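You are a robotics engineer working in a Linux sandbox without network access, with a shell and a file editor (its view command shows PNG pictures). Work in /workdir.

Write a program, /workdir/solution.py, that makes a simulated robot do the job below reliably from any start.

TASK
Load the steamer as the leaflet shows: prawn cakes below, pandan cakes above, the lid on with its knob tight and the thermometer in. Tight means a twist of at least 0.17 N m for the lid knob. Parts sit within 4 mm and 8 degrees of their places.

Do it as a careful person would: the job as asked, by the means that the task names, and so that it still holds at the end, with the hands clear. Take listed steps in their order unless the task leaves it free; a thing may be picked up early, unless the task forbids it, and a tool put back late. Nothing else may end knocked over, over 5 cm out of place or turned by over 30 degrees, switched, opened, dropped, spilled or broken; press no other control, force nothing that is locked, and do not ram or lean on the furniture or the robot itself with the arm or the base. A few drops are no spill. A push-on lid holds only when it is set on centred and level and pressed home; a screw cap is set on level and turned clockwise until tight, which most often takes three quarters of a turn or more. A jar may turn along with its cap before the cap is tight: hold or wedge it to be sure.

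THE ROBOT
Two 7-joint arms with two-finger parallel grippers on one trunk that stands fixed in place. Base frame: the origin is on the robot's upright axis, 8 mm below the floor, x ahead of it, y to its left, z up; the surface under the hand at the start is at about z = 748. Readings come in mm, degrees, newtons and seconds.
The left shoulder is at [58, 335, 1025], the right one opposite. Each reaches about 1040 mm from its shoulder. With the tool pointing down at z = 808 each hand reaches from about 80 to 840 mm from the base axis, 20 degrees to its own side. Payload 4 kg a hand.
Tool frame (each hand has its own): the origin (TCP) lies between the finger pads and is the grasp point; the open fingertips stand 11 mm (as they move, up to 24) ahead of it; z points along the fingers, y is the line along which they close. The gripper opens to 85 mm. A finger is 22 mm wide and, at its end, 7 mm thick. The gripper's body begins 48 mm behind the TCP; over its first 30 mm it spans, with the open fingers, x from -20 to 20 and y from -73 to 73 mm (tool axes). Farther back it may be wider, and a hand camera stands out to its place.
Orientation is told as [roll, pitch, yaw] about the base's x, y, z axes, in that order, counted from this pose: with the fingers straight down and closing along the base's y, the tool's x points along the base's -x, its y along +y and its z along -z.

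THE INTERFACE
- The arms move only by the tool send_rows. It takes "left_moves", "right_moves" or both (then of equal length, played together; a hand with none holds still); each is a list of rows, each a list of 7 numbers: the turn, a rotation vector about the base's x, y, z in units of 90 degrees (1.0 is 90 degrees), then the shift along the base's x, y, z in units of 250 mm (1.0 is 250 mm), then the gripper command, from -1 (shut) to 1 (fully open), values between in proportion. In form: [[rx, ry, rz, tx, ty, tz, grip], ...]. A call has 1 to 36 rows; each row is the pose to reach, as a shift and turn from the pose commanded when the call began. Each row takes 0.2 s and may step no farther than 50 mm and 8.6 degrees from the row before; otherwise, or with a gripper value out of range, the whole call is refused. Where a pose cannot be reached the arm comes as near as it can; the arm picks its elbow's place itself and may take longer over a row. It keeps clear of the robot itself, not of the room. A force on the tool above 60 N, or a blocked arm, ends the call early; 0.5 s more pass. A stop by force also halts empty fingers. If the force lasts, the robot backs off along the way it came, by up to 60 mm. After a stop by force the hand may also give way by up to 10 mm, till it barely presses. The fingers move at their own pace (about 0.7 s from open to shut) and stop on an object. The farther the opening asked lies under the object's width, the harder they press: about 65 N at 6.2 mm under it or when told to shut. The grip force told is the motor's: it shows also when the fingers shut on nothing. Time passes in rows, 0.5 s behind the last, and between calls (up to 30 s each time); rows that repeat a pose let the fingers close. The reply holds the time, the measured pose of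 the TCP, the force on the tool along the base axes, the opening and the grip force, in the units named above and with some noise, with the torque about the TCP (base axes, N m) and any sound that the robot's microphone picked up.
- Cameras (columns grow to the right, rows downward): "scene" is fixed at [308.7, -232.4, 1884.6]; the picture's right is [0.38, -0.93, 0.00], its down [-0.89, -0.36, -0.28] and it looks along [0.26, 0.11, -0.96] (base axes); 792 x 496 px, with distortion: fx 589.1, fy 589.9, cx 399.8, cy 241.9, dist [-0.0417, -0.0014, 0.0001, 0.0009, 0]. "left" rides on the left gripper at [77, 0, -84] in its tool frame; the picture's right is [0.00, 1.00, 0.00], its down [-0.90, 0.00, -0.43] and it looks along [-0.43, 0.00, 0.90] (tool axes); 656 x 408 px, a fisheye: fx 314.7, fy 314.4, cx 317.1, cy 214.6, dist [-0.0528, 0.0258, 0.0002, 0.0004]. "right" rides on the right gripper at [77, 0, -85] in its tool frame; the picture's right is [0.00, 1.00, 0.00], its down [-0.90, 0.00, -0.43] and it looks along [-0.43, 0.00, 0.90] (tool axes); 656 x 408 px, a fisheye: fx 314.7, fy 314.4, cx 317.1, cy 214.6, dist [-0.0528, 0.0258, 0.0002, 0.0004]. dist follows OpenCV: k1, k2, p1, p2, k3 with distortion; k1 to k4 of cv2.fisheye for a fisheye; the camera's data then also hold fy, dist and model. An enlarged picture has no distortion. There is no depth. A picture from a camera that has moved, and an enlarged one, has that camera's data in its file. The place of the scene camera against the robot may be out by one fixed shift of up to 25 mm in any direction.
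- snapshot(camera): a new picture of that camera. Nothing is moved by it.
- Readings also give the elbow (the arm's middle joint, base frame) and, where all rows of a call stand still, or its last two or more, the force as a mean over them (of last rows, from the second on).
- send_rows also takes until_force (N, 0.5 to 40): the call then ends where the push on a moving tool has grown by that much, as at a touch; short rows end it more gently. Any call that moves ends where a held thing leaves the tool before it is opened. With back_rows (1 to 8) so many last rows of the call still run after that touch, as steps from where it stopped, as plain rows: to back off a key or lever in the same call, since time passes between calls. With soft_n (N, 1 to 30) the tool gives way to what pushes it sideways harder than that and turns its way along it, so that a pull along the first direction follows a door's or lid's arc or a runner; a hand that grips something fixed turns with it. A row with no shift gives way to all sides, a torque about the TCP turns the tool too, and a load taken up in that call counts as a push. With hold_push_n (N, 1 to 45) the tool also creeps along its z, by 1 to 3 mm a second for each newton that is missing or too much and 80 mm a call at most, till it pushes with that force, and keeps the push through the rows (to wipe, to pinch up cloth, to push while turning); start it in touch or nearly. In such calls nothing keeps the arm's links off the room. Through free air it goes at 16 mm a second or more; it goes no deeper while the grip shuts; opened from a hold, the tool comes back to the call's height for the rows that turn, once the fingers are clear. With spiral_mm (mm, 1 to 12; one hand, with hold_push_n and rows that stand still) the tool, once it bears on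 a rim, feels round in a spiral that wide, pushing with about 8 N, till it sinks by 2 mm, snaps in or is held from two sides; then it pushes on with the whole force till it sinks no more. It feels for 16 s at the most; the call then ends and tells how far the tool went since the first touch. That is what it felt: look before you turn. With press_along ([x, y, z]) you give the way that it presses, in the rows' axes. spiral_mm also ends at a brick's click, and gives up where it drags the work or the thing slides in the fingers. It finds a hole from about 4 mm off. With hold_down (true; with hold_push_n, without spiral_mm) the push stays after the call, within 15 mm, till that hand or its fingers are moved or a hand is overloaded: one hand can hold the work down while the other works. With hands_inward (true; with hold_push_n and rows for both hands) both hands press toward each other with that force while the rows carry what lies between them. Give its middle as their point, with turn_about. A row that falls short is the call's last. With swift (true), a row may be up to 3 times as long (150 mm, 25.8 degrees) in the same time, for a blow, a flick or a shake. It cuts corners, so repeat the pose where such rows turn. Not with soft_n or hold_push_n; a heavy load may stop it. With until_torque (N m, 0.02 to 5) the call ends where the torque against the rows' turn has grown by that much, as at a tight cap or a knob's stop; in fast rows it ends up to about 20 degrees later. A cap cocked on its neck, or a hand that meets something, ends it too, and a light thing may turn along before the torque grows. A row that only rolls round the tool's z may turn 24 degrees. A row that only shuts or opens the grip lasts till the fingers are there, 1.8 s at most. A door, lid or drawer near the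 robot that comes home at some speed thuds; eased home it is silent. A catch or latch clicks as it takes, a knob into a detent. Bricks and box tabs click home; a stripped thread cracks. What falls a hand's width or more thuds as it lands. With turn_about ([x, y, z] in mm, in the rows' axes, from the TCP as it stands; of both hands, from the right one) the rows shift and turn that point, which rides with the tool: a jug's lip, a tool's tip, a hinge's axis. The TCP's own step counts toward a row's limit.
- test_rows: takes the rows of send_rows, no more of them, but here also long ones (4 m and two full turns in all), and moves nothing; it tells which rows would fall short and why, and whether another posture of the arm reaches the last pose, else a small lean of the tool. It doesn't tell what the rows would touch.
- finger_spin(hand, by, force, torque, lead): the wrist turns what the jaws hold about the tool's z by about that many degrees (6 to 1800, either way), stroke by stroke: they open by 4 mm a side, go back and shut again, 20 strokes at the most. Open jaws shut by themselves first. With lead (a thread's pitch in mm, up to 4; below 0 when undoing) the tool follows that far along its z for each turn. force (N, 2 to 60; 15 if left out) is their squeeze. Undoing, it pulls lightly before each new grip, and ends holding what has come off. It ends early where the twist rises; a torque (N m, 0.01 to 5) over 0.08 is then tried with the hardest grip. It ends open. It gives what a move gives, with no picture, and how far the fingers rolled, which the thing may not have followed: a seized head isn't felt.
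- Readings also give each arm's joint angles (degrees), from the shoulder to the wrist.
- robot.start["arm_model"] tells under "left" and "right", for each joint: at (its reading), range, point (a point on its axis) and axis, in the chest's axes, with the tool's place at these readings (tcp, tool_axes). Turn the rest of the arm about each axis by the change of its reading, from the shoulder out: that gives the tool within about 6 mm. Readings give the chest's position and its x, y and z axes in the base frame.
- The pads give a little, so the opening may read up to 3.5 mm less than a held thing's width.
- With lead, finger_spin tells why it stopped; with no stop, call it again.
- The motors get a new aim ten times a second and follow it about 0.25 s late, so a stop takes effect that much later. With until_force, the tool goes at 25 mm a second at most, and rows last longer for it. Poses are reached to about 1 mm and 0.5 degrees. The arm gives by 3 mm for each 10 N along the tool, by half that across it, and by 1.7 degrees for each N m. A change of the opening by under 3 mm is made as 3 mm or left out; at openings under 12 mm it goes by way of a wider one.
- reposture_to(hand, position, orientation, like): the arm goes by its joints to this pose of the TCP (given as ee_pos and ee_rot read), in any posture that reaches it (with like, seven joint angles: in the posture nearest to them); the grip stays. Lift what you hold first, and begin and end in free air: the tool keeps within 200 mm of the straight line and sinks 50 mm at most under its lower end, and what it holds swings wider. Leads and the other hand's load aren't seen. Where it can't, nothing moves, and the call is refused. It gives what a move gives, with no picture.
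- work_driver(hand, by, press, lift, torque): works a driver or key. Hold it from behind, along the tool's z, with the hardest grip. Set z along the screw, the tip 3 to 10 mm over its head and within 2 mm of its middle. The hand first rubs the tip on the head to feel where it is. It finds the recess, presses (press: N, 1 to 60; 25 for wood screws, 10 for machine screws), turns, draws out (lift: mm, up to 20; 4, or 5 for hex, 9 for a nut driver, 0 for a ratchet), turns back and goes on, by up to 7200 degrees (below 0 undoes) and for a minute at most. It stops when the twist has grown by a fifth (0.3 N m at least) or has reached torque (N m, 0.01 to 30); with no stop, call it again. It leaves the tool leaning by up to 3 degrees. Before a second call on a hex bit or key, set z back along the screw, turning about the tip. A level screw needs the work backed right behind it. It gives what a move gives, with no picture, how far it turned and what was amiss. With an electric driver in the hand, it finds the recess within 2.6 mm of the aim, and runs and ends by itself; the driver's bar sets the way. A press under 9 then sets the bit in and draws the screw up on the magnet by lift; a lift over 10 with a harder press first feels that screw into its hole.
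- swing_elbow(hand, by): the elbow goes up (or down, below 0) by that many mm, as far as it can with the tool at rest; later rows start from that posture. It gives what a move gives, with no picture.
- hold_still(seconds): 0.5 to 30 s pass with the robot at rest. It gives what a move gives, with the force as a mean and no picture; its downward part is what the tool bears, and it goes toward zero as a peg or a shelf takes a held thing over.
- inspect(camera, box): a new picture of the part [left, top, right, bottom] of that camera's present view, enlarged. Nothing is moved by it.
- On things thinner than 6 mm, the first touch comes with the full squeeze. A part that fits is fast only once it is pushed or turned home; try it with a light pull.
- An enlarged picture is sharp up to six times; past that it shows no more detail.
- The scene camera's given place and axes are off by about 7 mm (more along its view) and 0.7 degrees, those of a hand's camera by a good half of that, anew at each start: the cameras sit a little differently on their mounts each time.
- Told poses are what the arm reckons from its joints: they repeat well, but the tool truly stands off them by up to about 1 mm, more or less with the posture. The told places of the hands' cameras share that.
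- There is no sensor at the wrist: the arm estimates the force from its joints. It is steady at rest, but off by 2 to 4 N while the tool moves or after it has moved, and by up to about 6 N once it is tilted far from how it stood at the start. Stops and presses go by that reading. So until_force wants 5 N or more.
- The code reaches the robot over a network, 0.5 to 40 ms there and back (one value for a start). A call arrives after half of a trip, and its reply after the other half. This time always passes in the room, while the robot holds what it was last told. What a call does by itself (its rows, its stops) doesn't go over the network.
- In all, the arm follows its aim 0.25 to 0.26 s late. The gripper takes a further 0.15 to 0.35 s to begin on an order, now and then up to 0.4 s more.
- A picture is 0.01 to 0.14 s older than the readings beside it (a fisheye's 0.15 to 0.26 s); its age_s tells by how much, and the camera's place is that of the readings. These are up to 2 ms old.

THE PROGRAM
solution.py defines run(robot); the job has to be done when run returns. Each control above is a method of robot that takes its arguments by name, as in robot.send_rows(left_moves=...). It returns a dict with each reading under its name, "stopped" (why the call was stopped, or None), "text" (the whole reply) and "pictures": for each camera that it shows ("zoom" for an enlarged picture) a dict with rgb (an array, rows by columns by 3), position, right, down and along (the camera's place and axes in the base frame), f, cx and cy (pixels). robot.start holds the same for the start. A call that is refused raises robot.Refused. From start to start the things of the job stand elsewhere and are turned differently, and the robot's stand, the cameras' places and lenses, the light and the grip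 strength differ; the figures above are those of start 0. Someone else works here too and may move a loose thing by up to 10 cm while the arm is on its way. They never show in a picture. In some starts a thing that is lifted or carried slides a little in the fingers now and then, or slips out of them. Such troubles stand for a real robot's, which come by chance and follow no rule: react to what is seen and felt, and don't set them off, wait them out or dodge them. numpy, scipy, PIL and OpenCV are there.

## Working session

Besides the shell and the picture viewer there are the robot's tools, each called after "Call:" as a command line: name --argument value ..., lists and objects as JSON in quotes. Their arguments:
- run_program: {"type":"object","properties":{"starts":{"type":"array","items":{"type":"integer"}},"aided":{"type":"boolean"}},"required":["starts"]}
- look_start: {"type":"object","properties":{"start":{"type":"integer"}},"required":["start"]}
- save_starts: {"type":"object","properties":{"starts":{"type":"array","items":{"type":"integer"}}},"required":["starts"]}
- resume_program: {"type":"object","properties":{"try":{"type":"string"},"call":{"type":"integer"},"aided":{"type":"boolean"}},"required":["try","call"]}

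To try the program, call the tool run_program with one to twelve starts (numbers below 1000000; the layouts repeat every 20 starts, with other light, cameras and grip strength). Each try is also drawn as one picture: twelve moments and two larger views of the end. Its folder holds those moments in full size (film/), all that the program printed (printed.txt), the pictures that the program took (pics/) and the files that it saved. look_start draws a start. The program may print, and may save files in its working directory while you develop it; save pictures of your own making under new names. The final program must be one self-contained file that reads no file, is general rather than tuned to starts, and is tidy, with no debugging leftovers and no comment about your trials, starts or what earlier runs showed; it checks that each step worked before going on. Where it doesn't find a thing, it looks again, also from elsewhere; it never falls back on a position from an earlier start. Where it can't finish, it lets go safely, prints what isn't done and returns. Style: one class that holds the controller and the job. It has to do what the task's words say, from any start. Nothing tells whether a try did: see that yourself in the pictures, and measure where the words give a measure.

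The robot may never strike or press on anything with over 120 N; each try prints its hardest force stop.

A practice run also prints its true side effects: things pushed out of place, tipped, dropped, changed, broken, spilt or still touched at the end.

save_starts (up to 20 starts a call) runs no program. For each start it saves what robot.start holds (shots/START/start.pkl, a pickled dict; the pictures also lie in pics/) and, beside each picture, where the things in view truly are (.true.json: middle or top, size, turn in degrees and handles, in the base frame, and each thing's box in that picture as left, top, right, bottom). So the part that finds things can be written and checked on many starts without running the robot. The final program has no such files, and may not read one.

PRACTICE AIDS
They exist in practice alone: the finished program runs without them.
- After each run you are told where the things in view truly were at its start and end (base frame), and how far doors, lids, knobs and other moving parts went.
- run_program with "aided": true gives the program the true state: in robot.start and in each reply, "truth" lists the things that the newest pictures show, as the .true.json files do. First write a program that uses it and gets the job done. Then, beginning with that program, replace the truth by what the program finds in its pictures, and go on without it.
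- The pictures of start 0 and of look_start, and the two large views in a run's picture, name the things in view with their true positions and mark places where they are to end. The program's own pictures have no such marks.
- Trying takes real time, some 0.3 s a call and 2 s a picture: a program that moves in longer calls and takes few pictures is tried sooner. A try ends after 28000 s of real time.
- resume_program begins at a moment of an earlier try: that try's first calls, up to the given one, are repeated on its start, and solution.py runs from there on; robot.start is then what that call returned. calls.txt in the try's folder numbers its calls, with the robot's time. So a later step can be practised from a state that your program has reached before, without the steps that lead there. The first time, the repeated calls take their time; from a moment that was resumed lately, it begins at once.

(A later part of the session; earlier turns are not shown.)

```bash
cd /workdir && cat dev/p1.py
```

```text
"""Loads the rice cake steamer: two tiers of cakes, the lid, its knob and the thermometer.

Lengths are in mm, angles in degrees, forces in N. A pose is a pair (position, axes).
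Parts are found by fitting their outlines to the edges in the hand cameras' pictures.
"""
from collections import namedtuple
from contextlib import suppress
from functools import partial
from itertools import count, product, takewhile

import cv2
import numpy as np
from scipy.ndimage import maximum_filter1d, uniform_filter1d
from scipy.optimize import least_squares, linear_sum_assignment
from scipy.spatial.distance import cdist
from scipy.spatial.transform import Rotation

X, Y, Z = UPRIGHT = np.eye(3)


# ---------------------------------------------------------------- geometry

def norm(v):
    return np.linalg.norm(v, axis=-1)


def unit(v):
    return v / (norm(v)[..., None] + 1e-12)


def flat(v):
    return v * np.array([1.0, 1.0, 0.0])


def turn(vector):
    return Rotation.from_rotvec(np.array(vector, float), degrees=True).as_matrix()


def turn_of(axes):
    return Rotation.from_matrix(axes).as_rotvec(degrees=True)


def angle(a, b):
    return np.degrees(np.arccos(np.clip(unit(a) @ unit(b), -1, 1)))


def swing(a, b):
    """The rotation vector that takes direction a to direction b."""
    return unit(np.cross(a, b)) * angle(a, b)


def toward(degrees):
    a = np.radians(degrees)
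    return np.stack([np.cos(a), np.sin(a), 0 * a], -1)


def bearing(v):
    return np.degrees(np.arctan2(v[1], v[0]))


def wrap(degrees, period=360):
    return (degrees + period / 2) % period - period / 2


# ---------------------------------------------------------------- the parts

# An upright part's frame stands at the middle of its foot; one that may lie any way has it in its widest piece.
# period: the turn after which it looks the same. edges: rows of a point and its tangent.
# grain: the pixel size at which to search for them. contour: gives the edges that depend on the eye's place.
# bulk: cylinders (x, y, top, radius) for the hands to keep clear of. rests: the heights and tilts at which it may lie.
Shape = namedtuple("Shape", "radius height period edges grain bulk grip contour rests", defaults=[None, None, ()])
# Where the fingertips take a part (height, distance from its axis), and the openings to come, hold and let go with.
Grip = namedtuple("Grip", "height out wide firm loose")
Found = namedtuple("Found", "shape at axes score")


def ring(radius, z, points, middle=0 * Z):
    a = np.arange(points) * 360 / points
    return np.hstack([middle + radius * toward(a) + Z * z, toward(a + 90)])


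def line(a, b, points):
    return np.hstack([np.linspace(a, b, points), np.tile(unit(np.subtract(b, a)), (points, 1))])


def belly(eye, radius, z, bend, points):
    """The outline of a rounded underside: a tube of radius bend that runs round a ring."""
    rows = ring(radius, z, points)
    out, away = unit(flat(rows[:, :3])), eye - rows[:, :3]
    sight = (away * out).sum(1) + 1j * away[:, 2]
    slope = np.angle(sight) - np.sign(sight.imag) * np.arccos(np.minimum(bend / abs(sight), 1))
    rows[:, :3] += bend * (out * np.cos(slope)[:, None] + Z * np.sin(slope)[:, None])
    return rows[slope < -0.1 * (eye[2] > z)]


def cup_contour(eye):
    cake = ring(21.1, 20, 24)
    at_rim = cake[:, :3] + (eye - cake[:, :3]) * 6 / (eye[2] - 20)
    return np.vstack([belly(eye, 12.4, 14.2, 11.1, 60), cake[norm(flat(at_rim)) < 20.5]])


def gauge_contour(eye):
    dial, stem, side = (17, -5, 6), (2, 6, 33), unit(np.cross(Z, eye))
    face = [ring(1.3, -7, 12), ring(14.75, -6, 48), ring(16, -6, 36)] if angle(eye, -Z) < 70 else []
    flanks = [line(s * r * side + Z * low, s * r * side + Z * high, (high - low) // 2)
              for r, low, high in (dial, stem) for s in (1, -1)]
    rows = unhidden(eye, [(17, -5), (17, 6), (2, 6), (2, 33)], np.vstack([ring(17, -5, 36), ring(17, 6, 36), *face, *flanks]))
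    return rows[abs(rows[:, 3:] @ unit(eye)) < 0.96]


def unhidden(eye, profile, rows):
    """The edges that are not behind a round part with this profile of corners (radius, z)."""
    radii, heights = np.transpose(profile)
    way = rows[:, None, :3] + unit(eye - rows[:, None, :3]) * np.geomspace(1, 50, 16)[:, None]
    return rows[(norm(way[..., :2]) > np.interp(way[..., 2], heights, radii, 0, 0) - 0.1).all(1)]


def turned_contour(eye, profile, marks):
    """The outline of a round part from any side and the rings that mark it, in even steps as they are seen."""
    radii, heights = np.transpose(profile)
    at_eye = radii[1:] + np.diff(radii) / np.diff(heights) * (eye[2] - heights[1:])
    facing = np.degrees(np.arccos(np.clip(at_eye / (norm(eye[:2]) + 1e-9), -1, 1)))
    rows = [ring(r, z, int(6 * r)) for r, z in marks]
    for (r, z), below, above in zip(profile[1:], facing, facing[1:]):
        corner = ring(r, z, int(6 * r))
        around = angle(flat(corner[:, :3]), flat(eye))
        rows.append(corner[(around < below) != (around < above)])
    for k, side in product(np.flatnonzero(facing % 180), (1, -1)):
        a, b = (r * toward(bearing(eye) + side * facing[k]) + Z * z for r, z in profile[k:k + 2])
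        rows.append(line(a, b, int(norm(b - a))))
    rows = np.vstack(rows)
    lengths = np.cumsum(norm(np.cross(rows[:, 3:], unit(eye))))
    return unhidden(eye, profile, rows[np.diff(lengths // 2.5, prepend=0) > 0])


def fallen(shape, profile, marks, tilts):
    """A round part that may lie at any of these tilts."""
    rests = [((np.array(profile) @ toward(tilt - 90)[:2]).max(), tilt) for tilt in tilts]
    contour = partial(turned_contour, profile=profile, marks=[profile[0], profile[-1], *marks])
    return Shape(shape.radius, profile[0][1], 12, np.zeros((0, 6)), 0.65, [(0, 0, 0, shape.radius)], shape.grip, contour, rests)


HOLES = 53 * toward(54 + 72 * np.arange(5))
VENTS = [r * toward(a + 72 * k) for k in range(5)
         for r, a in ((20, 0), (20, 36), (40, 18), (52, 18), (64, 18), (76, 13.42), (76, 22.58))]
HANDLE = np.vstack([line([-14, y, 53], [14, y, 53], 8) for y in (116.3, 125.3)]
                   + [line([s * x, 103, 53], [s * (x - 1.1), 113, 53], 8) for x in (20.7, 29.7) for s in (1, -1)])
BOARD = np.array([[0, 210, 0], [0, -210, 0], [134, -210, 265], [134, 210, 265]], float)
GROMMET = np.array([56.0, 0, 35])
LEVELS = np.array([0, 68, 106, 144])
NESTING, PLATE, CUP_SEAT, KNOB_SEAT = 8, 12.5, 7.5, 44.5
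THREAD_TURNS, THREAD_PITCH = 4, 1.0

POT = Shape(97, 76, 180, np.vstack([ring(92.9, 76, 50), ring(95.1, 76, 50), HANDLE, HANDLE * [1, -1, 1, 1, -1, 1]]), 0.8,
            [(0, 0, 76, 97), (0, 100, 58, 30), (0, -100, 58, 30)])
TIER = Shape(97, 46, 72, np.vstack([ring(92.9, 46, 50), ring(95.1, 46, 50)] + [ring(17, PLATE, 24, hole) for hole in HOLES]
                                   + [ring(1.8, PLATE, 4, vent) for vent in VENTS]), 0.8,
             [(0, 0, 46, 97)], Grip(24, 94, 25, 0, 20))
CUP = Shape(24, 26, 12, np.vstack([ring(23.35, 26, 60), ring(21.75, 26, 48)]), 0.3,
            [(0, 0, 26, 24)], Grip(14.5, 0, 62, 45, 54), cup_contour)
LID = Shape(96, 52, 360, np.vstack([ring(95.6, 9, 50), ring(89.4, 9, 50), ring(9.9, 40, 24), ring(7.9, 0, 24, GROMMET)]), 0.8,
            [(0, 0, 10, 96), (0, 0, 22, 80), (0, 0, 52, 10), (*GROMMET, 8)], Grip(25.5, 0, 45, 0, 40))
KNOBBED_LID = LID._replace(edges=np.vstack([LID.edges[LID.edges[:, 2] < 40], ring(15.9, 66, 36)]), bulk=LID.bulk + [(0, 0, 69, 18)])
KNOB = Shape(18, 24, 12, ring(15.9, 24, 60), 0.3, [(0, 0, 24, 18)], Grip(9, 0, 50, 30, 48),
             partial(belly, radius=16.8, z=12.2, bend=0, points=28))
GAUGE = Shape(17, 36, 12, np.zeros((0, 6)), 0.7, [(0, 0, 0, 17)], Grip(0, 0, 46, 28, 42), gauge_contour,
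              [(6, 0), (40, 180), (16.2, 90), (17.3, 118)])
FALLEN_CUP = fallen(CUP, [(15.5, -20), (15.5, -14.1), (19.6, -14), (22.9, -10.6), (23.6, -4.4), (23.6, 6)],
                    [(13.4, -20), (22, 6)], np.linspace(0, 180, 14))
FALLEN_KNOB = fallen(KNOB, [(11, -18), (11, -11), (17, -6), (17, 4), (16, 6)], [], range(60, 181, 15))
LEAFLET = Shape(210, 265, 360, np.vstack([line(BOARD[k - 1], BOARD[k], 30) for k in range(4)]), 3,
                [(x, y, min(2 * x, 265), 14) for x in range(10, 200, 20) for y in range(-200, 201, 20)])

SLIDE, SLIDE_TURN, SHIFT, SHIFT_TILT, FREE = [0, 1], [0, 1, 5], [0, 1, 2], [0, 1, 2, 3, 4], [0, 1, 2, 3, 4, 5]


# ---------------------------------------------------------------- pictures

def fisheye_stretch(pic, off_axis):
    return 1 + sum(k * off_axis ** (2 * i + 2) for i, k in enumerate(pic["dist"]))


def project(pic, points):
    """Pixels of points, as complex numbers: column + i row."""
    d = points - pic["position"]
    side, depth = d @ pic["right"] + 1j * (d @ pic["down"]), d @ pic["along"]
    if pic.get("model") == "fisheye":
        off_axis = np.arctan2(abs(side), depth)
        side = side / (abs(side) + 1e-9) * off_axis * fisheye_stretch(pic, off_axis)
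    else:
        side = side / np.maximum(depth, 1)
    return pic["cx"] + pic["f"] * side.real + 1j * (pic["cy"] + pic.get("fy", pic["f"]) * side.imag)


def ray(pic, pixel):
    side = (pixel.real - pic["cx"]) / pic["f"] + 1j * (pixel.imag - pic["cy"]) / pic.get("fy", pic["f"])
    if pic.get("model") == "fisheye":
        off_axis = abs(side)
        for _ in range(6):
            off_axis = abs(side) / fisheye_stretch(pic, off_axis)
        side *= np.tan(off_axis) / (abs(side) + 1e-9)
    return unit(pic["along"] + side.real * pic["right"] + side.imag * pic["down"])


def sample(image, pixels):
    pixels = np.atleast_2d(pixels)
    return cv2.remap(image, np.float32(pixels.real), np.float32(pixels.imag), cv2.INTER_LINEAR)


def in_sight(pic, points):
    """Whether points lie in the picture and are not behind the fingers of the hand that took it."""
    pixels = project(pic, points)
    rows, columns = pic["rgb"].shape[:2]
    seen = (abs(pixels.real - columns / 2) < columns / 2 - 4) & (abs(pixels.imag - rows / 2) < rows / 2 - 4)
    seen &= unit(points - pic["position"]) @ pic["along"] > 0.53
    tcp, axes, opening = pic["hand"]
    eye, local = (pic["position"] - tcp) @ axes, (points - tcp) @ axes
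    for x in (11, 0, -11):
        share = (eye[0] - x) / np.maximum(eye[0] - local[..., 0], 1)
        y, z = (eye[k] + share * (local[..., k] - eye[k]) for k in (1, 2))
        finger = (abs(abs(y) - opening / 2 - 7) < 8.5) & (z < fingertip(opening) + 2)
        seen &= (share > 1) | ~(finger | (z < -8) & (abs(y) > opening / 2 + z + 8))
    return seen


def fingertip(opening):
    return np.interp(opening, [0, 34, 48, 70, 85], [24, 22.5, 20.5, 16, 11])


def edge_field(rgb):
    """Squared step in log brightness at each pixel, with twice the direction across the edge as its phase."""
    light = cv2.GaussianBlur(np.log(np.float32(rgb) + 12), (0, 0), 0.9)
    slope = cv2.Sobel(light, -1, 1, 0) + 1j * cv2.Sobel(light, -1, 0, 1)
    return (slope * slope).mean(2) / 6


def edges_at(pic, shrink):
    if shrink not in pic:
        pic[shrink] = edge_field(cv2.resize(pic["rgb"], None, fx=1 / shrink, fy=1 / shrink, interpolation=cv2.INTER_AREA))
    return pic[shrink]


def shrink_for(pic, at, grain):
    """By how much to shrink the picture for pixels of about that many mm."""
    return max(1, round(grain * pic["f"] / norm(at - pic["position"])))


def outline(pic, shape, at, axes):
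    """The visible edge points of a part, their pixels, and the directions across the edges."""
    rows = np.vstack([shape.edges, shape.contour((pic["position"] - at) @ axes)]) if shape.contour else shape.edges
    points, tangents = at + rows[:, :3] @ axes.T, rows[:, 3:] @ axes.T
    seen = in_sight(pic, points)
    pixels = project(pic, points[seen])
    along = project(pic, points[seen] + 0.1 * tangents[seen]) - pixels
    return points[seen], pixels, 1j * along / (abs(along) + 1e-12), len(points)


def shares(across, total):
    """How much each visible outline point counts: all directions alike, so that wood grain matches nothing."""
    weights = 1.01 - (across ** 2 * np.conj(across ** 2).mean()).real
    return weights / weights.sum() * min(1, 2 * len(across) / total)


def search(pic, shape, poses, span, plane=Z):
    """For each pose, the place within span of it, in the given plane, where the outline matches best."""
    shrink = shrink_for(pic, poses[0][0], shape.grain)
    reach = int(span * pic["f"] / norm(poses[0][0] - pic["position"]) / shrink) + 1
    field = edges_at(pic, shrink)
    field = np.pad(field / (abs(field) + 0.015), reach + 1)
    windows = np.lib.stride_tricks.sliding_window_view(field, (2 * reach + 1,) * 2)
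    results = []
    for at, axes in poses:
        points, pixels, across, total = outline(pic, shape, at, axes)
        if len(points) > 8:
            small = (pixels + 0.5 + 0.5j) / shrink
            patches = windows[small.imag.astype(int) + 1, small.real.astype(int) + 1]
            votes = np.tensordot(np.conj(across) ** 2 * shares(across, total), patches, 1).real
            row, column = np.unravel_index(votes.argmax(), votes.shape)
            middle = points.mean(0)
            sight = ray(pic, project(pic, middle) + shrink * (column - reach + 1j * (row - reach)))
            moved = pic["position"] + sight * ((middle - pic["position"]) @ plane) / (sight @ plane)
            results.append(Found(shape, at + moved - middle, axes, votes.max()))
    return sorted(results, key=lambda f: -f.score)


def edges_across(pic, pixels, across, shrink):
    """The edge field at these pixels, turned so that an edge of the expected direction is real and positive."""
    field, spots = edges_at(pic, shrink), (pixels + 0.5 + 0.5j) / shrink - 0.5 - 0.5j
    return (sample(field.real, spots) + 1j * sample(field.imag, spots)) * np.conj(across) ** 2


def nearest_edges(pic, pixels, across, shrink):
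    """How far across each outline point the likeliest edge lies, in pixels, and how clear it is (0 to 1)."""
    steps = np.arange(-4, 4.1, 0.5)
    values = edges_across(pic, pixels[:, None] + across[:, None] * steps, across[:, None], shrink)
    strength = np.sqrt(np.maximum(2 * values.real - abs(values), 0))
    before, here, after = strength[:, :-4], strength[:, 2:-2], strength[:, 4:]
    peak = (here >= strength[:, 1:-3]) & (here >= strength[:, 3:-1])
    clear = peak * here / (here + 0.06)
    best = (clear * np.exp(-steps[2:-2] ** 2 / 12)).argmax(1)
    before, here, after, clear = (v[np.arange(len(best)), best] for v in (before, here, after, clear))
    between = np.clip((after - before) / (4 * here - 2 * before - 2 * after + 1e-6), -0.5, 0.5)
    return shrink * (steps[2:-2][best] + between), clear


def agreement(pic, shape, at, axes):
    """How well a part's outline agrees with the picture's edges: near 1 when it is there, near 0 when not."""
    _, pixels, across, total = outline(pic, shape, at, axes)
    if len(pixels) < 8:
        return 0
    values = edges_across(pic, pixels, across, shrink_for(pic, at, shape.grain / 2))[0]
    return (values.real / (abs(values) + 0.005)) @ shares(across, total)


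def refine(pics, shape, at, axes, free, frame=UPRIGHT):
    """Moves a part's outline onto the edges; free lists which of the frame's three shifts and three turns may change."""
    for grain in shape.grain / np.repeat([1, 2, 4], 4):
        matrix, pull = 0.02 * np.eye(len(free)), np.zeros(len(free))
        for pic in pics:
            points, pixels, across, _ = outline(pic, shape, at, axes)
            if len(points) < 8:
                continue
            shrink, size = shrink_for(pic, at, grain), norm(at - pic["position"]) / pic["f"]
            gap, clear = nearest_edges(pic, pixels, across, shrink)
            nudges = [frame[:, k] if k < 3 else np.radians(np.cross(frame[:, k - 3], points - at)) for k in free]
            slopes = size * np.array([((project(pic, points + n) - pixels) / across).real for n in nudges])
            weighted = slopes * clear / (1 + (gap / shrink / 1.5) ** 4)
            matrix, pull = matrix + weighted @ slopes.T, pull + weighted @ gap * size
        step = np.zeros(6)
        step[free] = np.linalg.solve(matrix, pull)
        at, axes = at + frame @ step[:3], turn(frame @ step[3:]) @ axes
    return Found(shape, at, axes, np.mean([agreement(pic, shape, at, axes) for pic in pics]))


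def fit(pic, shape, poses, span, free, frame=UPRIGHT, tries=1):
    """The best fit of a part near any of these poses."""
    fits = [refine([pic], shape, f.at, f.axes, free, frame) for f in search(pic, shape, poses, span, frame[:, 2])[:tries]]
    return max(fits, key=lambda f: f.score, default=Found(shape, *poses[0], 0))


def plan_view(pic, z, grain):
    """The picture laid onto the level z, the point under each of its pixels, and which of them are seen."""
    steps = np.arange(-1.3, 1.3, grain / (pic["position"][2] - z)) * (pic["position"][2] - z)
    points = flat(pic["position"]) + Z * z + X * steps[None, :, None] + Y * steps[:, None, None]
    return sample(pic["rgb"], project(pic, points)), points, in_sight(pic, points)


def peaks(votes, points, apart, least):
    top = (votes == cv2.dilate(votes, np.ones((int(apart),) * 2))) & (votes > least)
    return points[top][np.argsort(-votes[top])]


def circles(pic, radius, z, least):
    """Middles of level circles of that radius at that height, the clearest first."""
    grain = 1.2 if radius < 50 else 2.5
    view, points, seen = plan_view(pic, z, grain)
    field = edge_field(view) * seen
    field /= abs(field) + 0.03
    steps = np.arange(-int(radius / grain) - 3, int(radius / grain) + 4)
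    spokes = steps[None, :] + 1j * steps[:, None]
    mask = np.exp(-(abs(spokes) - radius / grain) ** 2 + 2j * np.angle(spokes))
    mask /= abs(mask).sum()
    votes = cv2.filter2D(field.real, -1, mask.real) + cv2.filter2D(field.imag, -1, mask.imag)
    return peaks(votes, points, radius / grain, least)
```

```bash
cd /workdir && cat dev/p2.py
```

```text
# ---------------------------------------------------------------- finding the parts

def colour(pic, points):
    return np.log(sample(pic["rgb"], project(pic, points))[0] + 8.0)


def ring_colours(pic, part, *rings):
    return colour(pic, part.at + np.vstack([ring(r, z, 24) for r, z in rings])[:, :3] @ part.axes.T)


def flavour_of(pic, cup):
    """Both kinds have a topping that is redder than the cake; a pandan cake is green."""
    cake = ring_colours(pic, cup, (15, 20.5), (18, 22))
    topping = ring_colours(pic, cup, (4, 23), (7, 23), (8.5, 23)).mean(0) - np.median(cake, 0)
    if topping @ [1, -1, 0] > 0.08:
        return "pandan" if np.percentile(cake @ [-1, 2, -1], 80) - topping @ [0, 1, -1] > 0.27 else "prawn"


def lying(at, rests):
    return [(at + Z * z, turn(Z * a) @ turn(Y * tilt))
            for z, tilt in rests for a in np.arange(0, 360, 8 / max(toward(tilt)[1], 0.02))]


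def looks_right(pic, part):
    """A cup that is open toward the camera shows its topping, and the knob is darker than what is around it."""
    if part.shape is FALLEN_CUP:
        turned_away = angle(part.axes[:, 2], pic["position"] - part.at) > 70
        return turned_away or bool(flavour_of(pic, part._replace(at=foot_of(part))))
    middle = part._replace(at=part.at + Z * 24 * (part.shape is KNOB), axes=UPRIGHT)
    top, around = (ring_colours(pic, middle, rim)[:, 0] for rim in ((12, 0), (35, -24)))
    return np.percentile(top, 25) < np.median(around)


def foot_of(fallen):
    return fallen.at + fallen.shape.height * fallen.axes[:, 2]


def locate(pic, shape, at, span, free):
    """A part that rests near this place, however it is turned."""
    if shape is GAUGE:
        return fit(pic, shape, lying(at, shape.rests), span, SLIDE_TURN, tries=6)
    if shape.radius < 50:
        fits = [fit(pic, shape, lying(at, [rest]), span, free, tries=2) for rest in shape.rests]
        fits = fits or [fit(pic, shape, [(at, UPRIGHT)], span, SLIDE)]
        return max((f._replace(score=f.score * looks_right(pic, f)) for f in fits), key=lambda f: f.score)
    heights = range(-24, 25, 3) if free is FREE else [0]
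    if shape is LID or shape is KNOBBED_LID:
        lid = fit(pic, shape, [(at + Z * z, UPRIGHT) for z in heights], span, free[:-1], tries=3)
        red = uniform_filter1d(colour(pic, lid.at + ring(56, 34, 360)[:, :3]) @ [1, -1, 0], 15, mode="wrap")
        lid = refine([pic], shape, lid.at, turn(Z * red.argmax()), free)
        return lid._replace(score=lid.score * (red.max() - np.median(red) > 0.3))
    turns = range(0, shape.period, 1 if shape is POT else 3)
    return fit(pic, shape, [(at + Z * z, turn(Z * a)) for z in heights for a in turns], span, free, tries=6)


def triangulate(pics, part):
    """A part that was found in the first picture, fitted to all of them."""
    sight = unit(part.at - pics[0]["position"])
    return max((refine(pics, part.shape, part.at + d * sight, part.axes, FREE) for d in range(-8, 9, 4)), key=lambda f: f.score)


def in_fingers(pic, part):
    """A held part as the picture shows it. It counts as slid only where that fits clearly better."""
    tcp, axes, _ = pic["hand"]
    pads, fits = tcp + 14 * axes[:, 2], []
    twists, free = (range(-4, 5, 2), FREE) if part.shape is TIER else ([0], SHIFT_TILT if part.shape is LID else SHIFT + [4])
    for tilts, slides, span in (([0], (0, -1.5, 1.5), 2.5), (range(-15, 16, 3), range(-6, 10, 3), 8)):
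        pivots = turn([tilt * axes[:, 1] + twist * axes[:, 2] for tilt, twist in product(tilts, twists)])
        poses = [(pads + pivot @ (part.at - pads) + slide * axes[:, 2], pivot @ part.axes) for pivot, slide in product(pivots, slides)]
        fits.append(fit(pic, part.shape, poses, span, free, axes, tries=6))
    return max(fits, key=lambda f: f.score - 0.008 * (angle(f.axes[:, 2], part.axes[:, 2]) + norm(f.at - part.at)))


def cup_in_hole(pic, place):
    """The cup at this place, which may have caught on the hole's edge."""
    tilts = [UPRIGHT] + [turn(tilt * toward(a)) for tilt in range(5, 41, 5) for a in np.arange(0, 360, 300 / tilt)]
    poses = [(place + Z * (17 + z) - 17 * axes[:, 2], axes) for axes in tilts for z in (0, 3)]
    fits = [fit(pic, CUP, some, 9, SHIFT_TILT, tries=8) for some in (poses[:1], poses)]
    return max(fits, key=lambda f: f.score - 0.004 * angle(f.axes[:, 2], Z))


def seated(pic, place):
    cup = cup_in_hole(pic, place)
    return cup.score > 0.4 and norm(flat(cup.at - place)) < 4 and angle(cup.axes[:, 2], Z) < 5 and bool(flavour_of(pic, cup))


def strays_in(tier, above, aslant):
    """The cups that two pictures show in a tier, however they lie: first those on its plate, then those on others."""
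    holes = HOLES @ tier.axes.T
    caught = [cup_in_hole(aslant, place) for place in tier.at + holes + Z * CUP_SEAT]
    caught = [cup._replace(shape=FALLEN_CUP, at=cup.at - FALLEN_CUP.height * cup.axes[:, 2]) for cup in caught]
    for height in (PLATE, PLATE + 18):
        spots = tier.at + Z * height + np.vstack([holes, -holes, 0 * Z])
        cups = caught + [locate(above, FALLEN_CUP, spot, 24, FREE) for spot in spots]
        cups = [triangulate([above, aslant], cup) for cup in cups]
        yield from sorted((cup for cup in cups if cup.score > 0.55), key=lambda f: -f.score)


def clutter_in(pic, z):
    """Points at which the picture shows something on the table, and the middles of small things."""
    view, points, seen = plan_view(pic, z + 15, 1.5)
    field = edge_field(view) * cv2.erode(np.uint8(seen), np.ones((7, 7)))
    strong = cv2.blur(np.float32(abs(field) > 0.06), (4, 4))[::4, ::4] > 0.2
    field /= abs(field) + 0.06
    total, real, imaginary = (cv2.GaussianBlur(v, (0, 0), 9) for v in (abs(field), field.real, field.imag))
    return points[::4, ::4][strong], peaks(total - np.hypot(real, imaginary), points, 35, 0.07)


def candidates(pic, shape, z):
    """Places on the table at which the picture may show this part."""
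    if shape is GAUGE:
        return clutter_in(pic, z)[1] - Z * 15
    if shape.rests:
        return circles(pic, shape.radius - 0.7, z + 14, 0.25) - Z * 14
    radius, _, rim = shape.edges[0, :3]
    return circles(pic, radius + 0.7, z + rim, 0.3)[:4 if radius > 50 else 40] - Z * rim


def leaflets_in(pics, pot):
    """The leaflets that stand at the back of the table."""
    fits = []
    for pic in pics:
        poses = [(np.array([pot[0] + x, pic["position"][1] + y, pot[2]]), turn(Z * a))
                 for x, y, a in product((180, 270), range(-420, 421, 70), range(-8, 9, 2))]
        fits += [refine(pics, LEAFLET, f.at, f.axes, SLIDE_TURN) for f in search(pic, LEAFLET, poses, 70)[:6]]
    kept = []
    for found in sorted(fits, key=lambda f: -f.score):
        if found.score * len(pics) > 0.8 and all(norm(found.at - other.at) > 600 for other in kept):
            kept.append(found)
    return kept


def camera_at(pic, at, axes):
    return {**pic, "position": at, "right": axes[:, 0], "down": axes[:, 1], "along": axes[:, 2]}


def remounted(pic, error):
    """The picture with its camera shifted and turned in its own axes."""
    axes = np.column_stack([pic["right"], pic["down"], pic["along"]])
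    return camera_at(pic, pic["position"] + axes @ error[:3], axes @ turn(error[3:6]))


def mount_errors(series):
    """From each camera's views of a tier: how the cameras sit, the table's height, and the misfit that is left."""
    def holes(at, axes):
        return at + (HOLES + Z * PLATE) @ axes.T

    def misfit(x):
        errors = []
        for views, own in zip(series, x[1:].reshape(-1, 9)):
            true = holes([own[6], own[7], x[0]], turn(Z * own[8]))
            errors.append(own[:6] * np.repeat([0.3 / 4, 0.3 / 0.4], 3))
            for pic, tier in views:
                gaps = project(remounted(pic, own), true) - project(pic, holes(tier.at, tier.axes))
                errors.append(np.r_[gaps.real, gaps.imag] * norm(tier.at - pic["position"]) / pic["f"])
        return np.concatenate(errors)

    tiers = [views[0][1] for views in series]
    guess = [[0] * 6 + [*tier.at[:2], bearing(tier.axes[:, 0])] for tier in tiers]
    best = least_squares(misfit, np.r_[tiers[0].at[2], np.ravel(guess)])
    return best.x[1:].reshape(-1, 9)[:, :6], best.x[0], best.fun.std()


# ---------------------------------------------------------------- the arms

SIDE = {"left": 1, "right": -1}
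OTHER = {"left": "right", "right": "left"}
SHOULDER = {hand: np.array([58.0, 335 * side, 1025]) for hand, side in SIDE.items()}
EYE, EYE_AXES = np.array([77.0, 0, -84]), turn(Y * -25.5) @ turn(Z * 90)
ASLANT = (-5, 50)                                 # leans of the hand at which the camera looks down at a slant
HOME_JOINTS = [0, 20, 0, 85, 0, 75, 0]
# Spots to look down on (x, and y from the pot toward the hand's side), with the camera's heading toward that side.
VANTAGES = {"left": [(650, 260, 0), (440, 290, 80), (400, 100, 0)],
            "right": [(660, 240, 0), (720, 480, 0), (440, 470, 80), (400, 220, 0)]}


def tool(heading, lean=0.0):
    """Tool axes with the camera on the heading's side and the wrist leaning away from that side."""
    return turn(Z * heading) @ turn(Y * -lean) @ np.diag([1.0, -1.0, -1.0])


def coordinates(at, axes, near):
    """A tool pose as position, swing from straight down, and the heading that is nearest to the given one."""
    lean = swing(-Z, axes[:, 2])
    return np.r_[at, lean, near + wrap(bearing(turn(-lean) @ axes[:, 0]) - near)]


def pose_at(stop):
    return stop[:3].copy(), turn(stop[3:6]) @ tool(stop[6])


def steps(a, b, shift, twist):
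    change = b - a
    rows = max(norm(change[:3]) / shift, (norm(change[3:6]) + abs(change[6])) / twist, 1)
    return list(np.linspace(a, b, int(np.ceil(rows)) + 1)[1:])


def wrist_of(hand, at, axes):
    return at - 310 * axes[:, 2] - SHOULDER[hand]


def overreach(hand, at, axes):
    """The level shift by which a pose lies beyond the arm's reach."""
    wrist = wrist_of(hand, at, axes)
    return unit(flat(wrist)) * max(0, norm(flat(wrist)) - np.sqrt(720 ** 2 - wrist[2] ** 2))


def excess(value, limit, scale):
    return (max(value - limit, 0) / scale) ** 2


def strain(hand, at, axes):
    """How awkward a pose is for the arm with its elbow up; about 100 at the end of its reach or of a joint."""
    wrist = wrist_of(hand, at, axes)
    reach = norm(wrist)
    fold = np.degrees(np.arccos(min(reach / 820, 1)))
    forearm = turn(unit(np.cross(Z, wrist)) * fold) @ unit(wrist)
    bend, roll = angle(forearm, axes[:, 2]), abs(bearing(forearm @ axes))
    twist = angle(np.cross(Z, wrist), np.cross(forearm, axes[:, 2]))
    elbow_out = -axes[1, 2] * (hand == "left")    # pointing right swings that elbow toward the furniture
    return (excess(reach, 690, 3) + excess(300, reach, 5) + excess(fold + 8, angle(Z, wrist), 2.5)
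            + excess(bend, 102, 1.5) + excess(25, bend, 2.5) + excess(twist, 80, 6)
            + excess(roll, 0, 60) + excess(roll, 125, 4) + excess(elbow_out, 0.4, 0.025))


def hand_points(opening):
    """Points on the hand in tool axes, each with the room that it needs; those on the fingers need none."""
    tip, half = fingertip(opening), opening / 2
    rows = [(x, half + y, tip - z, 0) for x in (-11, 0, 11) for y, z in ((0, 0), (7, 0), (14, 8), (14, 20), (17, 32))]
    rows += [(x, y, z, 4) for x in (-16, 16) for y, z in ((half + 24, tip - 45), (66, -55), (66, -100))]
    rows += [(97, 15, -91, 6), (70, 15, -75, 6), (-55, 25, -90, 6), (85, 50, -145, 10), (105, 45, -200, 10)]
    rows += [(x, -y, z, room) for x, y, z, room in rows]
    line_of_sight = [(25, 0, -18, 1), (48, 0, -47, 1)]
    return np.array(rows + line_of_sight + [(0, 0, -150, 50), (0, 0, -230, 58), (0, 0, -310, 70)])


def gaps_to(points, cylinders, side=1):
    """How far points are from each cylinder; with side -1, from its wall as seen from within."""
    across = cdist(points[:, :2], cylinders[:, :2]) - cylinders[:, 3]
    return np.maximum(side * across, points[:, 2:3] - cylinders[:, 2])


def alike(pose, other):
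    """Whether two tool poses put the fingers at much the same places."""
    return norm(pose[0] - other[0]) < 15 and (abs((pose[1] * other[1]).sum(0)) > 0.98).all()


def upward(axes):
    """The steepest way up that keeps a part between the fingers, per mm of rise."""
    up = Z - axes[2, 1] * axes[:, 1]
    return up / up[2]


def grip_pose(shape, at, heading, lean=0, side=1):
    """The tool pose that holds an upright part at this place."""
    axes = tool(heading, lean)
    pads = at + side * shape.grip.out * axes[:, 1] + Z * (shape.grip.height + 8 + 9 * abs(axes[2, 0]))
    return pads - (fingertip(shape.grip.loose - 10) - 8) * axes[:, 2], axes


def fork_pose(lid, yaw):
    """The tool pose that has the lid's grommet between the fingertips, with the hand leaning away from the knob."""
    axes = tool(yaw, -55)
    return lid + turn(Z * yaw) @ (GROMMET - [1.5, 0, 10]) - axes @ [11, 0, fingertip(18)], axes
```

```bash
cd /workdir && sed -n 1,380p dev/p3.py
```

```text
class SteamerLoader:
    """Controls the two arms and loads the steamer. A setback raises RuntimeError, and the step is tried again."""

    def __init__(self, robot):
        self.robot, self.readings = robot, robot.start
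        self.aim = {hand: self.reckon(hand) for hand in SIDE}
        self.opening = {hand: 85 for hand in SIDE}
        self.mount = {hand: np.zeros(6) for hand in SIDE}
        self.tier_views = {}
        self.table = 740.0                        # rough until the cameras have measured it
        self.parts = {}                           # by name; a held part keeps the place it was taken from
        self.held = {}                            # by hand: the part's name, place and axes in the tool's frame
        self.numbers = count(1)
        self.handled = None                       # the cake that was last reached for
        self.failed_grips = []
        self.clutter = np.zeros((0, 3))
        self.free_spots = [np.array([550.0, 350, 0])]  # no furniture stands to the right of these
        self.top = "pot"                          # the steamer's uppermost part
        self.yaw = -90.0                          # where the lid's grommet is to point
        self.screwed = 0                          # how far the knob has been turned
        self.attempt = 0                          # how often the present step has been tried before
        self.vacated = {hand: [] for hand in SIDE}  # where large parts have left room on the table

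    # ------------------------------------------------------------ moving

    def read(self, hand, name):
        return np.array(self.readings[f"{hand}_{name}"], float)

    def pose(self, hand):
        axes = Rotation.from_euler("xyz", self.read(hand, "ee_rot"), degrees=True).as_matrix() @ tool(180)
        return self.read(hand, "ee_pos"), axes

    def reckon(self, hand):
        """The hand's coordinates, with the heading wound as far as its wrist is."""
        at, axes = self.pose(hand)
        return coordinates(at, axes, bearing(at - SHOULDER[hand]) - SIDE[hand] * self.read(hand, "joint angles")[6])

    def play(self, hand, stops, shift=45, twist=8.4, **limits):
        """Goes through the stops. Returns whether one of the limits ended the move early."""
        way = [row for a, b in zip([self.aim[hand], *stops], stops) for row in steps(a, b, shift, twist)]
        while way:
            start, start_axes = pose_at(self.aim[hand])
            rows = ([*turn_of(axes @ start_axes.T) / 90, *(at - start) / 250, self.opening[hand] / 42.5 - 1]
                    for at, axes in map(pose_at, way[:36]))
            rows = np.array(list(takewhile(lambda row: norm(row[:3]) < 1.9, rows)))
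            self.readings = self.robot.send_rows(**{f"{hand}_moves": rows.tolist()}, **limits)
            self.aim[hand], way = way[len(rows) - 1], way[len(rows):]
            stopped = self.readings["stopped"] or ""
            if stopped or "out of reach" in self.readings["text"]:
                self.aim[hand] = coordinates(*self.pose(hand), self.aim[hand][6])
                way = way and steps(self.aim[hand], way[0], shift, twist) + way[1:]
            if hand in self.held and ("left the tool" in stopped or not self.grips(hand)):
                raise RuntimeError(f"the {self.part_with(hand)} slipped out of the {hand} hand")
            if stopped and not limits:
                raise RuntimeError(stopped)
            if stopped:
                return True
        return False

    def move(self, hand, at=None, axes=None, by=0, pause=0, **options):
        """Moves straight to a pose or by a shift, and stays there for some rows."""
        now, now_axes = pose_at(self.aim[hand])
        goal = coordinates((now if at is None else at) + by, now_axes if axes is None else axes, self.aim[hand][6])
        return self.play(hand, [goal] * (1 + pause), **options)

    def set_opening(self, hand, opening):
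        self.opening[hand] = opening
        self.move(hand)

    def grips(self, hand):
        return self.read(hand, "opening") > self.opening[hand] + 0.8

    def route(self, hand, goal):
        """Stops on the way to the goal that rise no higher than it takes to clear what stands there."""
        way = np.array([self.aim[hand], *steps(self.aim[hand], goal, 30, 8)])
        body, cylinders = hand_points(self.opening[hand]), self.obstacles()
        if hand in self.held:
            name, offset, turned = self.held[hand]
            shape = self.parts[name].shape
            load = offset + np.vstack([ring(shape.radius, 0, 20)[:, :3], Z * shape.height]) @ turned.T
            body = np.vstack([body, np.pad(load, [(0, 0), (0, 1)])])
            if not shape.rests:
                way[:, 3:6] = turn(np.outer(way[:, 6] - goal[6], Z)) @ goal[3:6]
        for stop in way:
            stop[:3] -= overreach(hand, *pose_at(stop))
            points = stop[:3] + body[:, :3] @ pose_at(stop)[1].T
            aside = Y * min(0, (self.room_on_left(points) - body[:, 3]).min())
            near = cdist((points + aside)[:, :2], cylinders[:, :2]) < cylinders[:, 3] + body[:, 3:] + 14
            tops = np.where(near, cylinders[:, 2], 0).max(1, initial=self.table + 44)
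            stop[:3] += aside + Z * max(0, (tops + body[:, 3] + 14 - points[:, 2]).max())
        heights = maximum_filter1d(way[:, 2], 3)
        way[:, 2] = np.minimum(np.maximum.accumulate(heights), np.maximum.accumulate(heights[::-1])[::-1])
        way[:, :3] -= [overreach(hand, *pose_at(stop)) for stop in way]
        return [*way, goal]

    def travel(self, hand, at, axes, opening=None):
        """Goes to a pose in free air."""
        self.opening[hand] = opening or self.opening[hand]
        goal = coordinates(at - overreach(hand, at, axes), axes, bearing(at - SHOULDER[hand]))
        self.play(hand, self.route(hand, goal) + [goal])
        reached = coordinates(*self.pose(hand), goal[6])
        if norm(reached - goal) > 1.6:
            self.aim[hand] = reached
            self.play(hand, [goal, goal])
        if norm(coordinates(*self.pose(hand), goal[6]) - goal) > 10:
            raise RuntimeError(f"the {hand} arm does not get to its pose")

    def middle(self):
        return self.parts["pot"].at[1] if "pot" in self.parts else 0

    def park(self, hand):
        """Takes the hand out of the other one's way."""
        at = np.array([520, self.middle() + SIDE[hand] * 410, self.table + 240])
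        at[1] += min(0, self.room_on_left(at[None])[0] - 95)
        if norm(self.aim[hand][:3] - at) > 30:
            self.unwind(hand)
            self.travel(hand, at, tool(0))

    def unwind(self, hand):
        """Brings a wound-up arm back to its usual posture. A wrist that has flipped over is straightened for that."""
        joints = self.read(hand, "joint angles")
        if joints[[1, 5]].min() < 0 or abs(joints[[2, 4]]).max() > 55:
            lean, at = 45 * (joints[5] < 0), self.aim[hand][:3]
            high = np.array([520 + 3 * lean, SIDE[hand] * np.clip(SIDE[hand] * at[1], 220, 300), 1110])
            with suppress(self.robot.Refused):
                self.play(hand, self.route(hand, coordinates(high, tool(0, lean), 0)))
                self.readings = self.robot.reposture_to(hand=hand, position=high.tolist(),
                                                        orientation=[0, int(lean), 180], like=HOME_JOINTS)
            self.aim[hand] = self.reckon(hand)

    def make_ready(self, hand):
        self.park(OTHER[hand])
        self.unwind(hand)

    # ------------------------------------------------------------ choosing poses

    def obstacles(self, least=0):
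        """Cylinders (x, y, top, radius) around the known parts of at least that radius."""
        rows = [(0, 0, 0, 0)]
        for name, part in self.parts.items():
            if part.shape.radius >= least and all(name != load[0] for load in self.held.values()):
                bulk = np.array(part.shape.bulk)
                rows.append(np.column_stack([part.at + bulk[:, :3] @ part.axes.T, bulk[:, 3]]))
        return np.vstack(rows)

    def room_on_left(self, points):
        """Furniture may stand right beside the table, so the hands go no farther left than the job's things."""
        spots = np.array(self.free_spots)
        return (spots[:, 1] - 0.15 * abs(points[:, :1] - spots[:, 0])).max(1) - points[:, 1]

    def easiest(self, hand, poses, opening=85, penalties=0):
        """The pose that suits the arm best and leaves the hand most room, and its cost."""
        body, cylinders, costs = hand_points(opening), self.obstacles(), []
        cylinders = cylinders[norm(cylinders[:, :2] - poses[0][0][:2]) < 400]
        clutter = self.clutter[norm(self.clutter - poses[0][0]) < 170]
        clutter = np.pad(flat(clutter) + Z * (self.table + 44), [(0, 0), (0, 1)])
        finger = body[:, 3] == 0
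        for at, axes in poses:
            points = at + body[:, :3] @ axes.T
            depth = cylinders[:, 3] - norm(cylinders[:, :2] - (at + 14 * axes[:, 2])[:2])
            entered = (depth > 12) & (cylinders[:, 3] == TIER.radius)
            gaps = gaps_to(points, cylinders)
            gaps[np.ix_(finger, depth > 0)] = 99
            gaps[:, entered] = gaps_to(points, cylinders[entered] - [0, 0, 0, 4], -1)
            gaps = np.minimum(gaps.min(1, initial=99), self.room_on_left(points))
            gaps = np.minimum(gaps, points[:, 2] - self.table + 99 * finger) - body[:, 3]
            unknown = gaps_to(points, clutter).min(1, initial=99) - body[:, 3]
            cramp = sum(excess(10, gaps[group].min(), 1) + excess(10, unknown[group].min(), 1.4) for group in (finger, ~finger))
            failures = sum(alike((at, axes), pose) for pose in self.failed_grips)
            costs.append(strain(hand, at, axes) + cramp + excess(1, gaps.min(), 0.2) + 300 * failures)
        costs = np.add(costs, penalties)
        return poses[costs.argmin()], costs.min()

    # ------------------------------------------------------------ looking

    def picture(self, hand, at=None, radius=0):
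        """The hand camera's whole view, or the enlarged surroundings of a point."""
        tcp, axes = self.pose(hand)
        if at is None:
            pic = self.robot.snapshot(camera=hand)["pictures"][hand]
        else:
            view = remounted(camera_at(self.robot.start["pictures"][hand], tcp + axes @ EYE, axes @ EYE_AXES), self.mount[hand])
            middle, half = project(view, at), view["f"] * radius / norm(at - view["position"])
            corners = np.clip(np.add([middle.real, middle.imag], [[-half], [half]]), 0, view["rgb"].shape[1::-1])
            pic = self.robot.inspect(camera=hand, box=corners.astype(int).ravel().tolist())["pictures"]["zoom"]
        opening = self.read(hand, "opening") + 5 * (hand in self.held)
        return remounted({**pic, "hand": (tcp, axes, opening)}, self.mount[hand])

    def look_down(self, hand, at, distance, headings=range(-90, 91, 30), leans=range(-5, 46, 10)):
        """Aims the camera at a point, from straight above if the arm can."""
        ahead, options = bearing(at - SHOULDER[hand]), list(product(headings, leans))
        poses = [(at - axes @ (EYE + distance * EYE_AXES[:, 2]), axes) for axes in (tool(ahead + a, b) for a, b in options)]
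        self.make_ready(hand)
        pose, _ = self.easiest(hand, poses, penalties=[((lean - 25) / 6) ** 2 for _, lean in options])
        self.travel(hand, *pose, 85)

    def sweep(self, hand, rounds, first=()):
        """Pictures of the hand's side of the table; each round looks from other places."""
        changes = np.take([(0, 0, 0), (70, 50, -45), (-60, -40, 30)], rounds, axis=0, mode="wrap")
        views = [(change + view) * [1, SIDE[hand], SIDE[hand]] + Y * self.middle() for change in changes for view in VANTAGES[hand]]
        for x, y, heading in [(*spot[:2], 0) for spot in first] + views:
            self.look_down(hand, np.array([x, y, self.table]), 390, [heading, heading - 45 * SIDE[hand]])
            yield self.picture(hand)

    def hidden(self, pic, points, margin, least):
        """Whether the lines of sight to these points pass near a known part of at least that radius."""
        cylinders, eye = self.obstacles(least), pic["position"]
        slopes = (points - eye) / (points[:, 2:] - eye[2])
        return np.any([gaps_to(eye + slopes * (self.table + z - eye[2]), cylinders).min(1) < margin
                       for z in (0, 20, 40, 70, 100, 140, 180, 220, 260) if self.table + z < eye[2]], axis=0)

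    def remember(self, name, part):
        self.parts[name] = part
        self.free_spots.append(part.at + Y * (part.shape.radius + 36))
        return part

    def note_cakes(self, pic):
        middles = circles(pic, 23.3, self.table + 26, 0.5)
        for middle in middles[~self.hidden(pic, middles, 3, 50)][:20]:
            cup = fit(pic, CUP, [(middle - Z * 26, UPRIGHT)], 3, SLIDE)
            plain = angle(Z, pic["position"] - middle) < 47 and in_sight(pic, middle + ring(20, 0, 12)[:, :3]).all()
            if plain and cup.score > 0.55 and flavour_of(pic, cup):
                known = [name for name, part in self.parts.items() if part.shape is CUP and norm(part.at - cup.at) < 40]
                self.remember(known[0] if known else f"{flavour_of(pic, cup)} cake {next(self.numbers)}", cup)

    def note_clutter(self, pic):
        def plain(points):
            return (unit(pic["position"] - points) @ Z > 0.84) & in_sight(pic, points)

        points = clutter_in(pic, self.table)[0]
        points = points[plain(points)]
        self.clutter = np.vstack([self.clutter[~plain(self.clutter)], points[~self.hidden(pic, points, 9, 0)]])

    def look_closely(self, hand, shape, at, level=None):
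        """Measures a part from above, if it is there. One that rests flat gets the height of its level."""
        small, levels = shape.radius < 50, self.table + LEVELS
        level = level or (levels[abs(levels - at[2]).argmin()] if self.on_steamer(at) else self.table)
        at, middle = flat(at) + Z * level, flat(at) + Z * (level + shape.height / 2)
        self.look_down(hand, middle, 230 if small else 260)
        part = locate(self.picture(hand, middle, 60 if small else 145), shape, at, 25, SLIDE_TURN if shape is POT else FREE)
        if part.score < 0.45:
            return None
        if small:
            self.look_down(hand, part.at, 230, leans=ASLANT)     # a slanting view tells it from things of another height
            again = fit(self.picture(hand, part.at, 60), shape, [(part.at, part.axes)], 8, SLIDE_TURN)
            return part if again.score > 0.45 and norm(again.at - part.at) < 3 else None
        if abs(part.at[2] - level) < 4 and angle(part.axes[:, 2], Z) < 1.5:
            return part._replace(at=flat(part.at) + Z * level, axes=turn(Z * bearing(part.axes[:, 0])))
        return part if abs(part.at[2] - level) < 30 else None

    def likely_places(self, hand, pic, shape):
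        """Where in the job's part of the table the hand's present view seems to show such a part, the likeliest first."""
        def best(guesses, least):
            return [flat(f.at) + Z * self.table for f in sorted(guesses, key=lambda f: -f.score)[:4] if f.score > least]

        places = candidates(pic, shape, self.table)
        mine = SIDE[hand] * places[:, 1] > -30 if shape is TIER else abs(places[:, 1] - self.middle()) < 720
        within_reach = (abs(places[:, 0] - 600) < 380) & (self.room_on_left(places) > -20)
        places = places[mine & within_reach & ~self.hidden(pic, places, 3, 0)][:12]
        places = best([locate(pic, shape, at, 22, SLIDE_TURN) for at in places], 0.3)
        if shape.radius > 50:
            return places
        return best([locate(self.picture(hand, at + Z * 15, 55), shape, at, 25, SLIDE_TURN) for at in places], 0.5)

    def spot(self, hand, pic, shape):
        """Such a part, if a closer look bears out that the picture shows one."""
        return next(filter(None, (self.look_closely(hand, shape, at) for at in self.likely_places(hand, pic, shape))), None)

    def examine(self, hand, name, *shapes):
        """Measures a part of one of these shapes where it was last seen, or else searches the table for it."""
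        last = self.parts.get(name)
        for shape in shapes:
            if part := last and self.look_closely(hand, shape, last.at):
                return self.remember(name, part)
        self.parts.pop(name, None)
        for number, shape in product(range(3), shapes):
            for pic in self.sweep(hand, [number], [last.at] if last and not number else []):
                if part := self.spot(hand, pic, shape):
                    return self.remember(name, part)
        raise RuntimeError(f"the {name} is nowhere to be seen")

    def examine_top(self, hand, shape):
        """Measures the steamer's uppermost part. Where that has moved by more than its play, the rest has gone along."""
        if self.top == "pot":
            return self.examine(hand, "pot", POT)
        last = self.parts[self.top]
        if not (top := self.look_closely(hand, shape, last.at)):
            top = self.look_closely(hand, shape, locate(self.picture(hand), shape, last.at, 120, SLIDE_TURN).at, last.at[2])
        if not top:
            raise RuntimeError(f"the {self.top} is not to be seen on the steamer")
        if norm(shift := flat(top.at - last.at)) > 6:
            self.parts.update({name: part._replace(at=part.at + shift) for name, part in self.parts.items() if self.on_steamer(part.at)})
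        return self.remember(self.top, top)

    def on_steamer(self, at):
        return "pot" in self.parts and norm(flat(at - self.parts["pot"].at)) < POT.radius

    def to_centre(self, part, most):
        """The shift, of that length at most, that brings a part over the pot's middle."""
        shift = flat(self.parts["pot"].at - part.at)
        return unit(shift) * min(norm(shift), most)

    # ------------------------------------------------------------ handling

    def in_hand(self, hand):
        (at, axes), (name, offset, turned) = self.pose(hand), self.held[hand]
        return self.parts[name]._replace(at=at + axes @ offset, axes=axes @ turned)

    def hold(self, hand, name, part):
        at, axes = self.pose(hand)
        self.held[hand] = name, (part.at - at) @ axes, axes.T @ part.axes

    def part_with(self, hand):
        part, name = self.in_hand(hand), self.held.pop(hand)[0]
        self.parts[name] = part
        return name

    def holding(self, hand, at, axes):
        """The tool pose that brings the held part to this pose."""
        _, offset, turned = self.held[hand]
        return at - axes @ turned.T @ offset, axes @ turned.T

    def close_on(self, hand, name, part):
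        self.parts[name] = part
        self.set_opening(hand, part.shape.grip.firm)
        if not self.grips(hand) or self.read(hand, "opening") > part.shape.grip.loose - 4:
            self.set_opening(hand, part.shape.grip.wide)
            raise RuntimeError(f"the fingers did not close on the {name}")
        self.hold(hand, name, part)

    def opening_for(self, part):
        return part.shape.grip.loose if self.on_steamer(part.at) else part.shape.grip.wide

    def grasp(self, hand, name, at, axes):
        """Takes a part with the tool at this pose, after a last look from just above it."""
        part = self.parts[name]
        self.make_ready(hand)
        self.travel(hand, at - 48 * axes[:, 2], axes, self.opening_for(part))
        pic = self.picture(hand, part.at, 50) if part.shape.radius < 20 else self.picture(hand)
        seen = fit(pic, part.shape, [(part.at, part.axes)], 8, SLIDE_TURN)
        if seen.score < 0.35:
            raise RuntimeError(f"the {name} is not where it was")
        if part.shape.rests:
            seen = part
        at, up = at + seen.at - part.at, upward(axes)
        self.failed_grips.append((at, axes))
        if self.move(hand, at + 30 * up, until_force=8) or self.move(hand, at, until_force=8):
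            self.move(hand, by=30 * up)
            raise RuntimeError(f"the fingers met something at the {name}")
        self.close_on(hand, name, seen)
        self.failed_grips.clear()
        self.move(hand, by=Z * 24, shift=8)

    def regard(self, hand):
        """Measures how the part sits in the fingers, in which it may have slid."""
        part, (tcp, axes) = self.in_hand(hand), self.pose(hand)
        pic = self.picture(hand, tcp + 14 * axes[:, 2], 40) if part.shape.radius < 50 else self.picture(hand)
        seen = in_fingers(pic, part)
        if seen.score < 0.3:
            raise RuntimeError(f"the {self.held[hand][0]} does not sit in the fingers as it should")
        self.hold(hand, self.held[hand][0], seen)

    def seat(self, hand, at, axes, depth):
        """Lowers the held part by touch; where it does not sink into its place, tries again just beside."""
        tcp, turned = self.holding(hand, at, axes)
        for aside in [0 * Z, *1.5 * toward(np.arange(0, 360, 60))]:
            if self.move(hand, tcp + aside + Z * (depth + 4), turned, until_force=10):
                break
            self.move(hand, tcp + aside - Z * 2, shift=2.5, until_force=6)
            if self.pose(hand)[0][2] - tcp[2] < depth * 0.55:
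                return
            self.move(hand, by=Z * 4)
        self.move(hand, by=Z * 20)
        raise RuntimeError(f"the {self.held[hand][0]} does not go into its place")

    def release(self, hand):
        self.set_opening(hand, self.parts[self.part_with(hand)].shape.grip.loose)
        self.move(hand, by=Z * 36, shift=12, pause=1)
```

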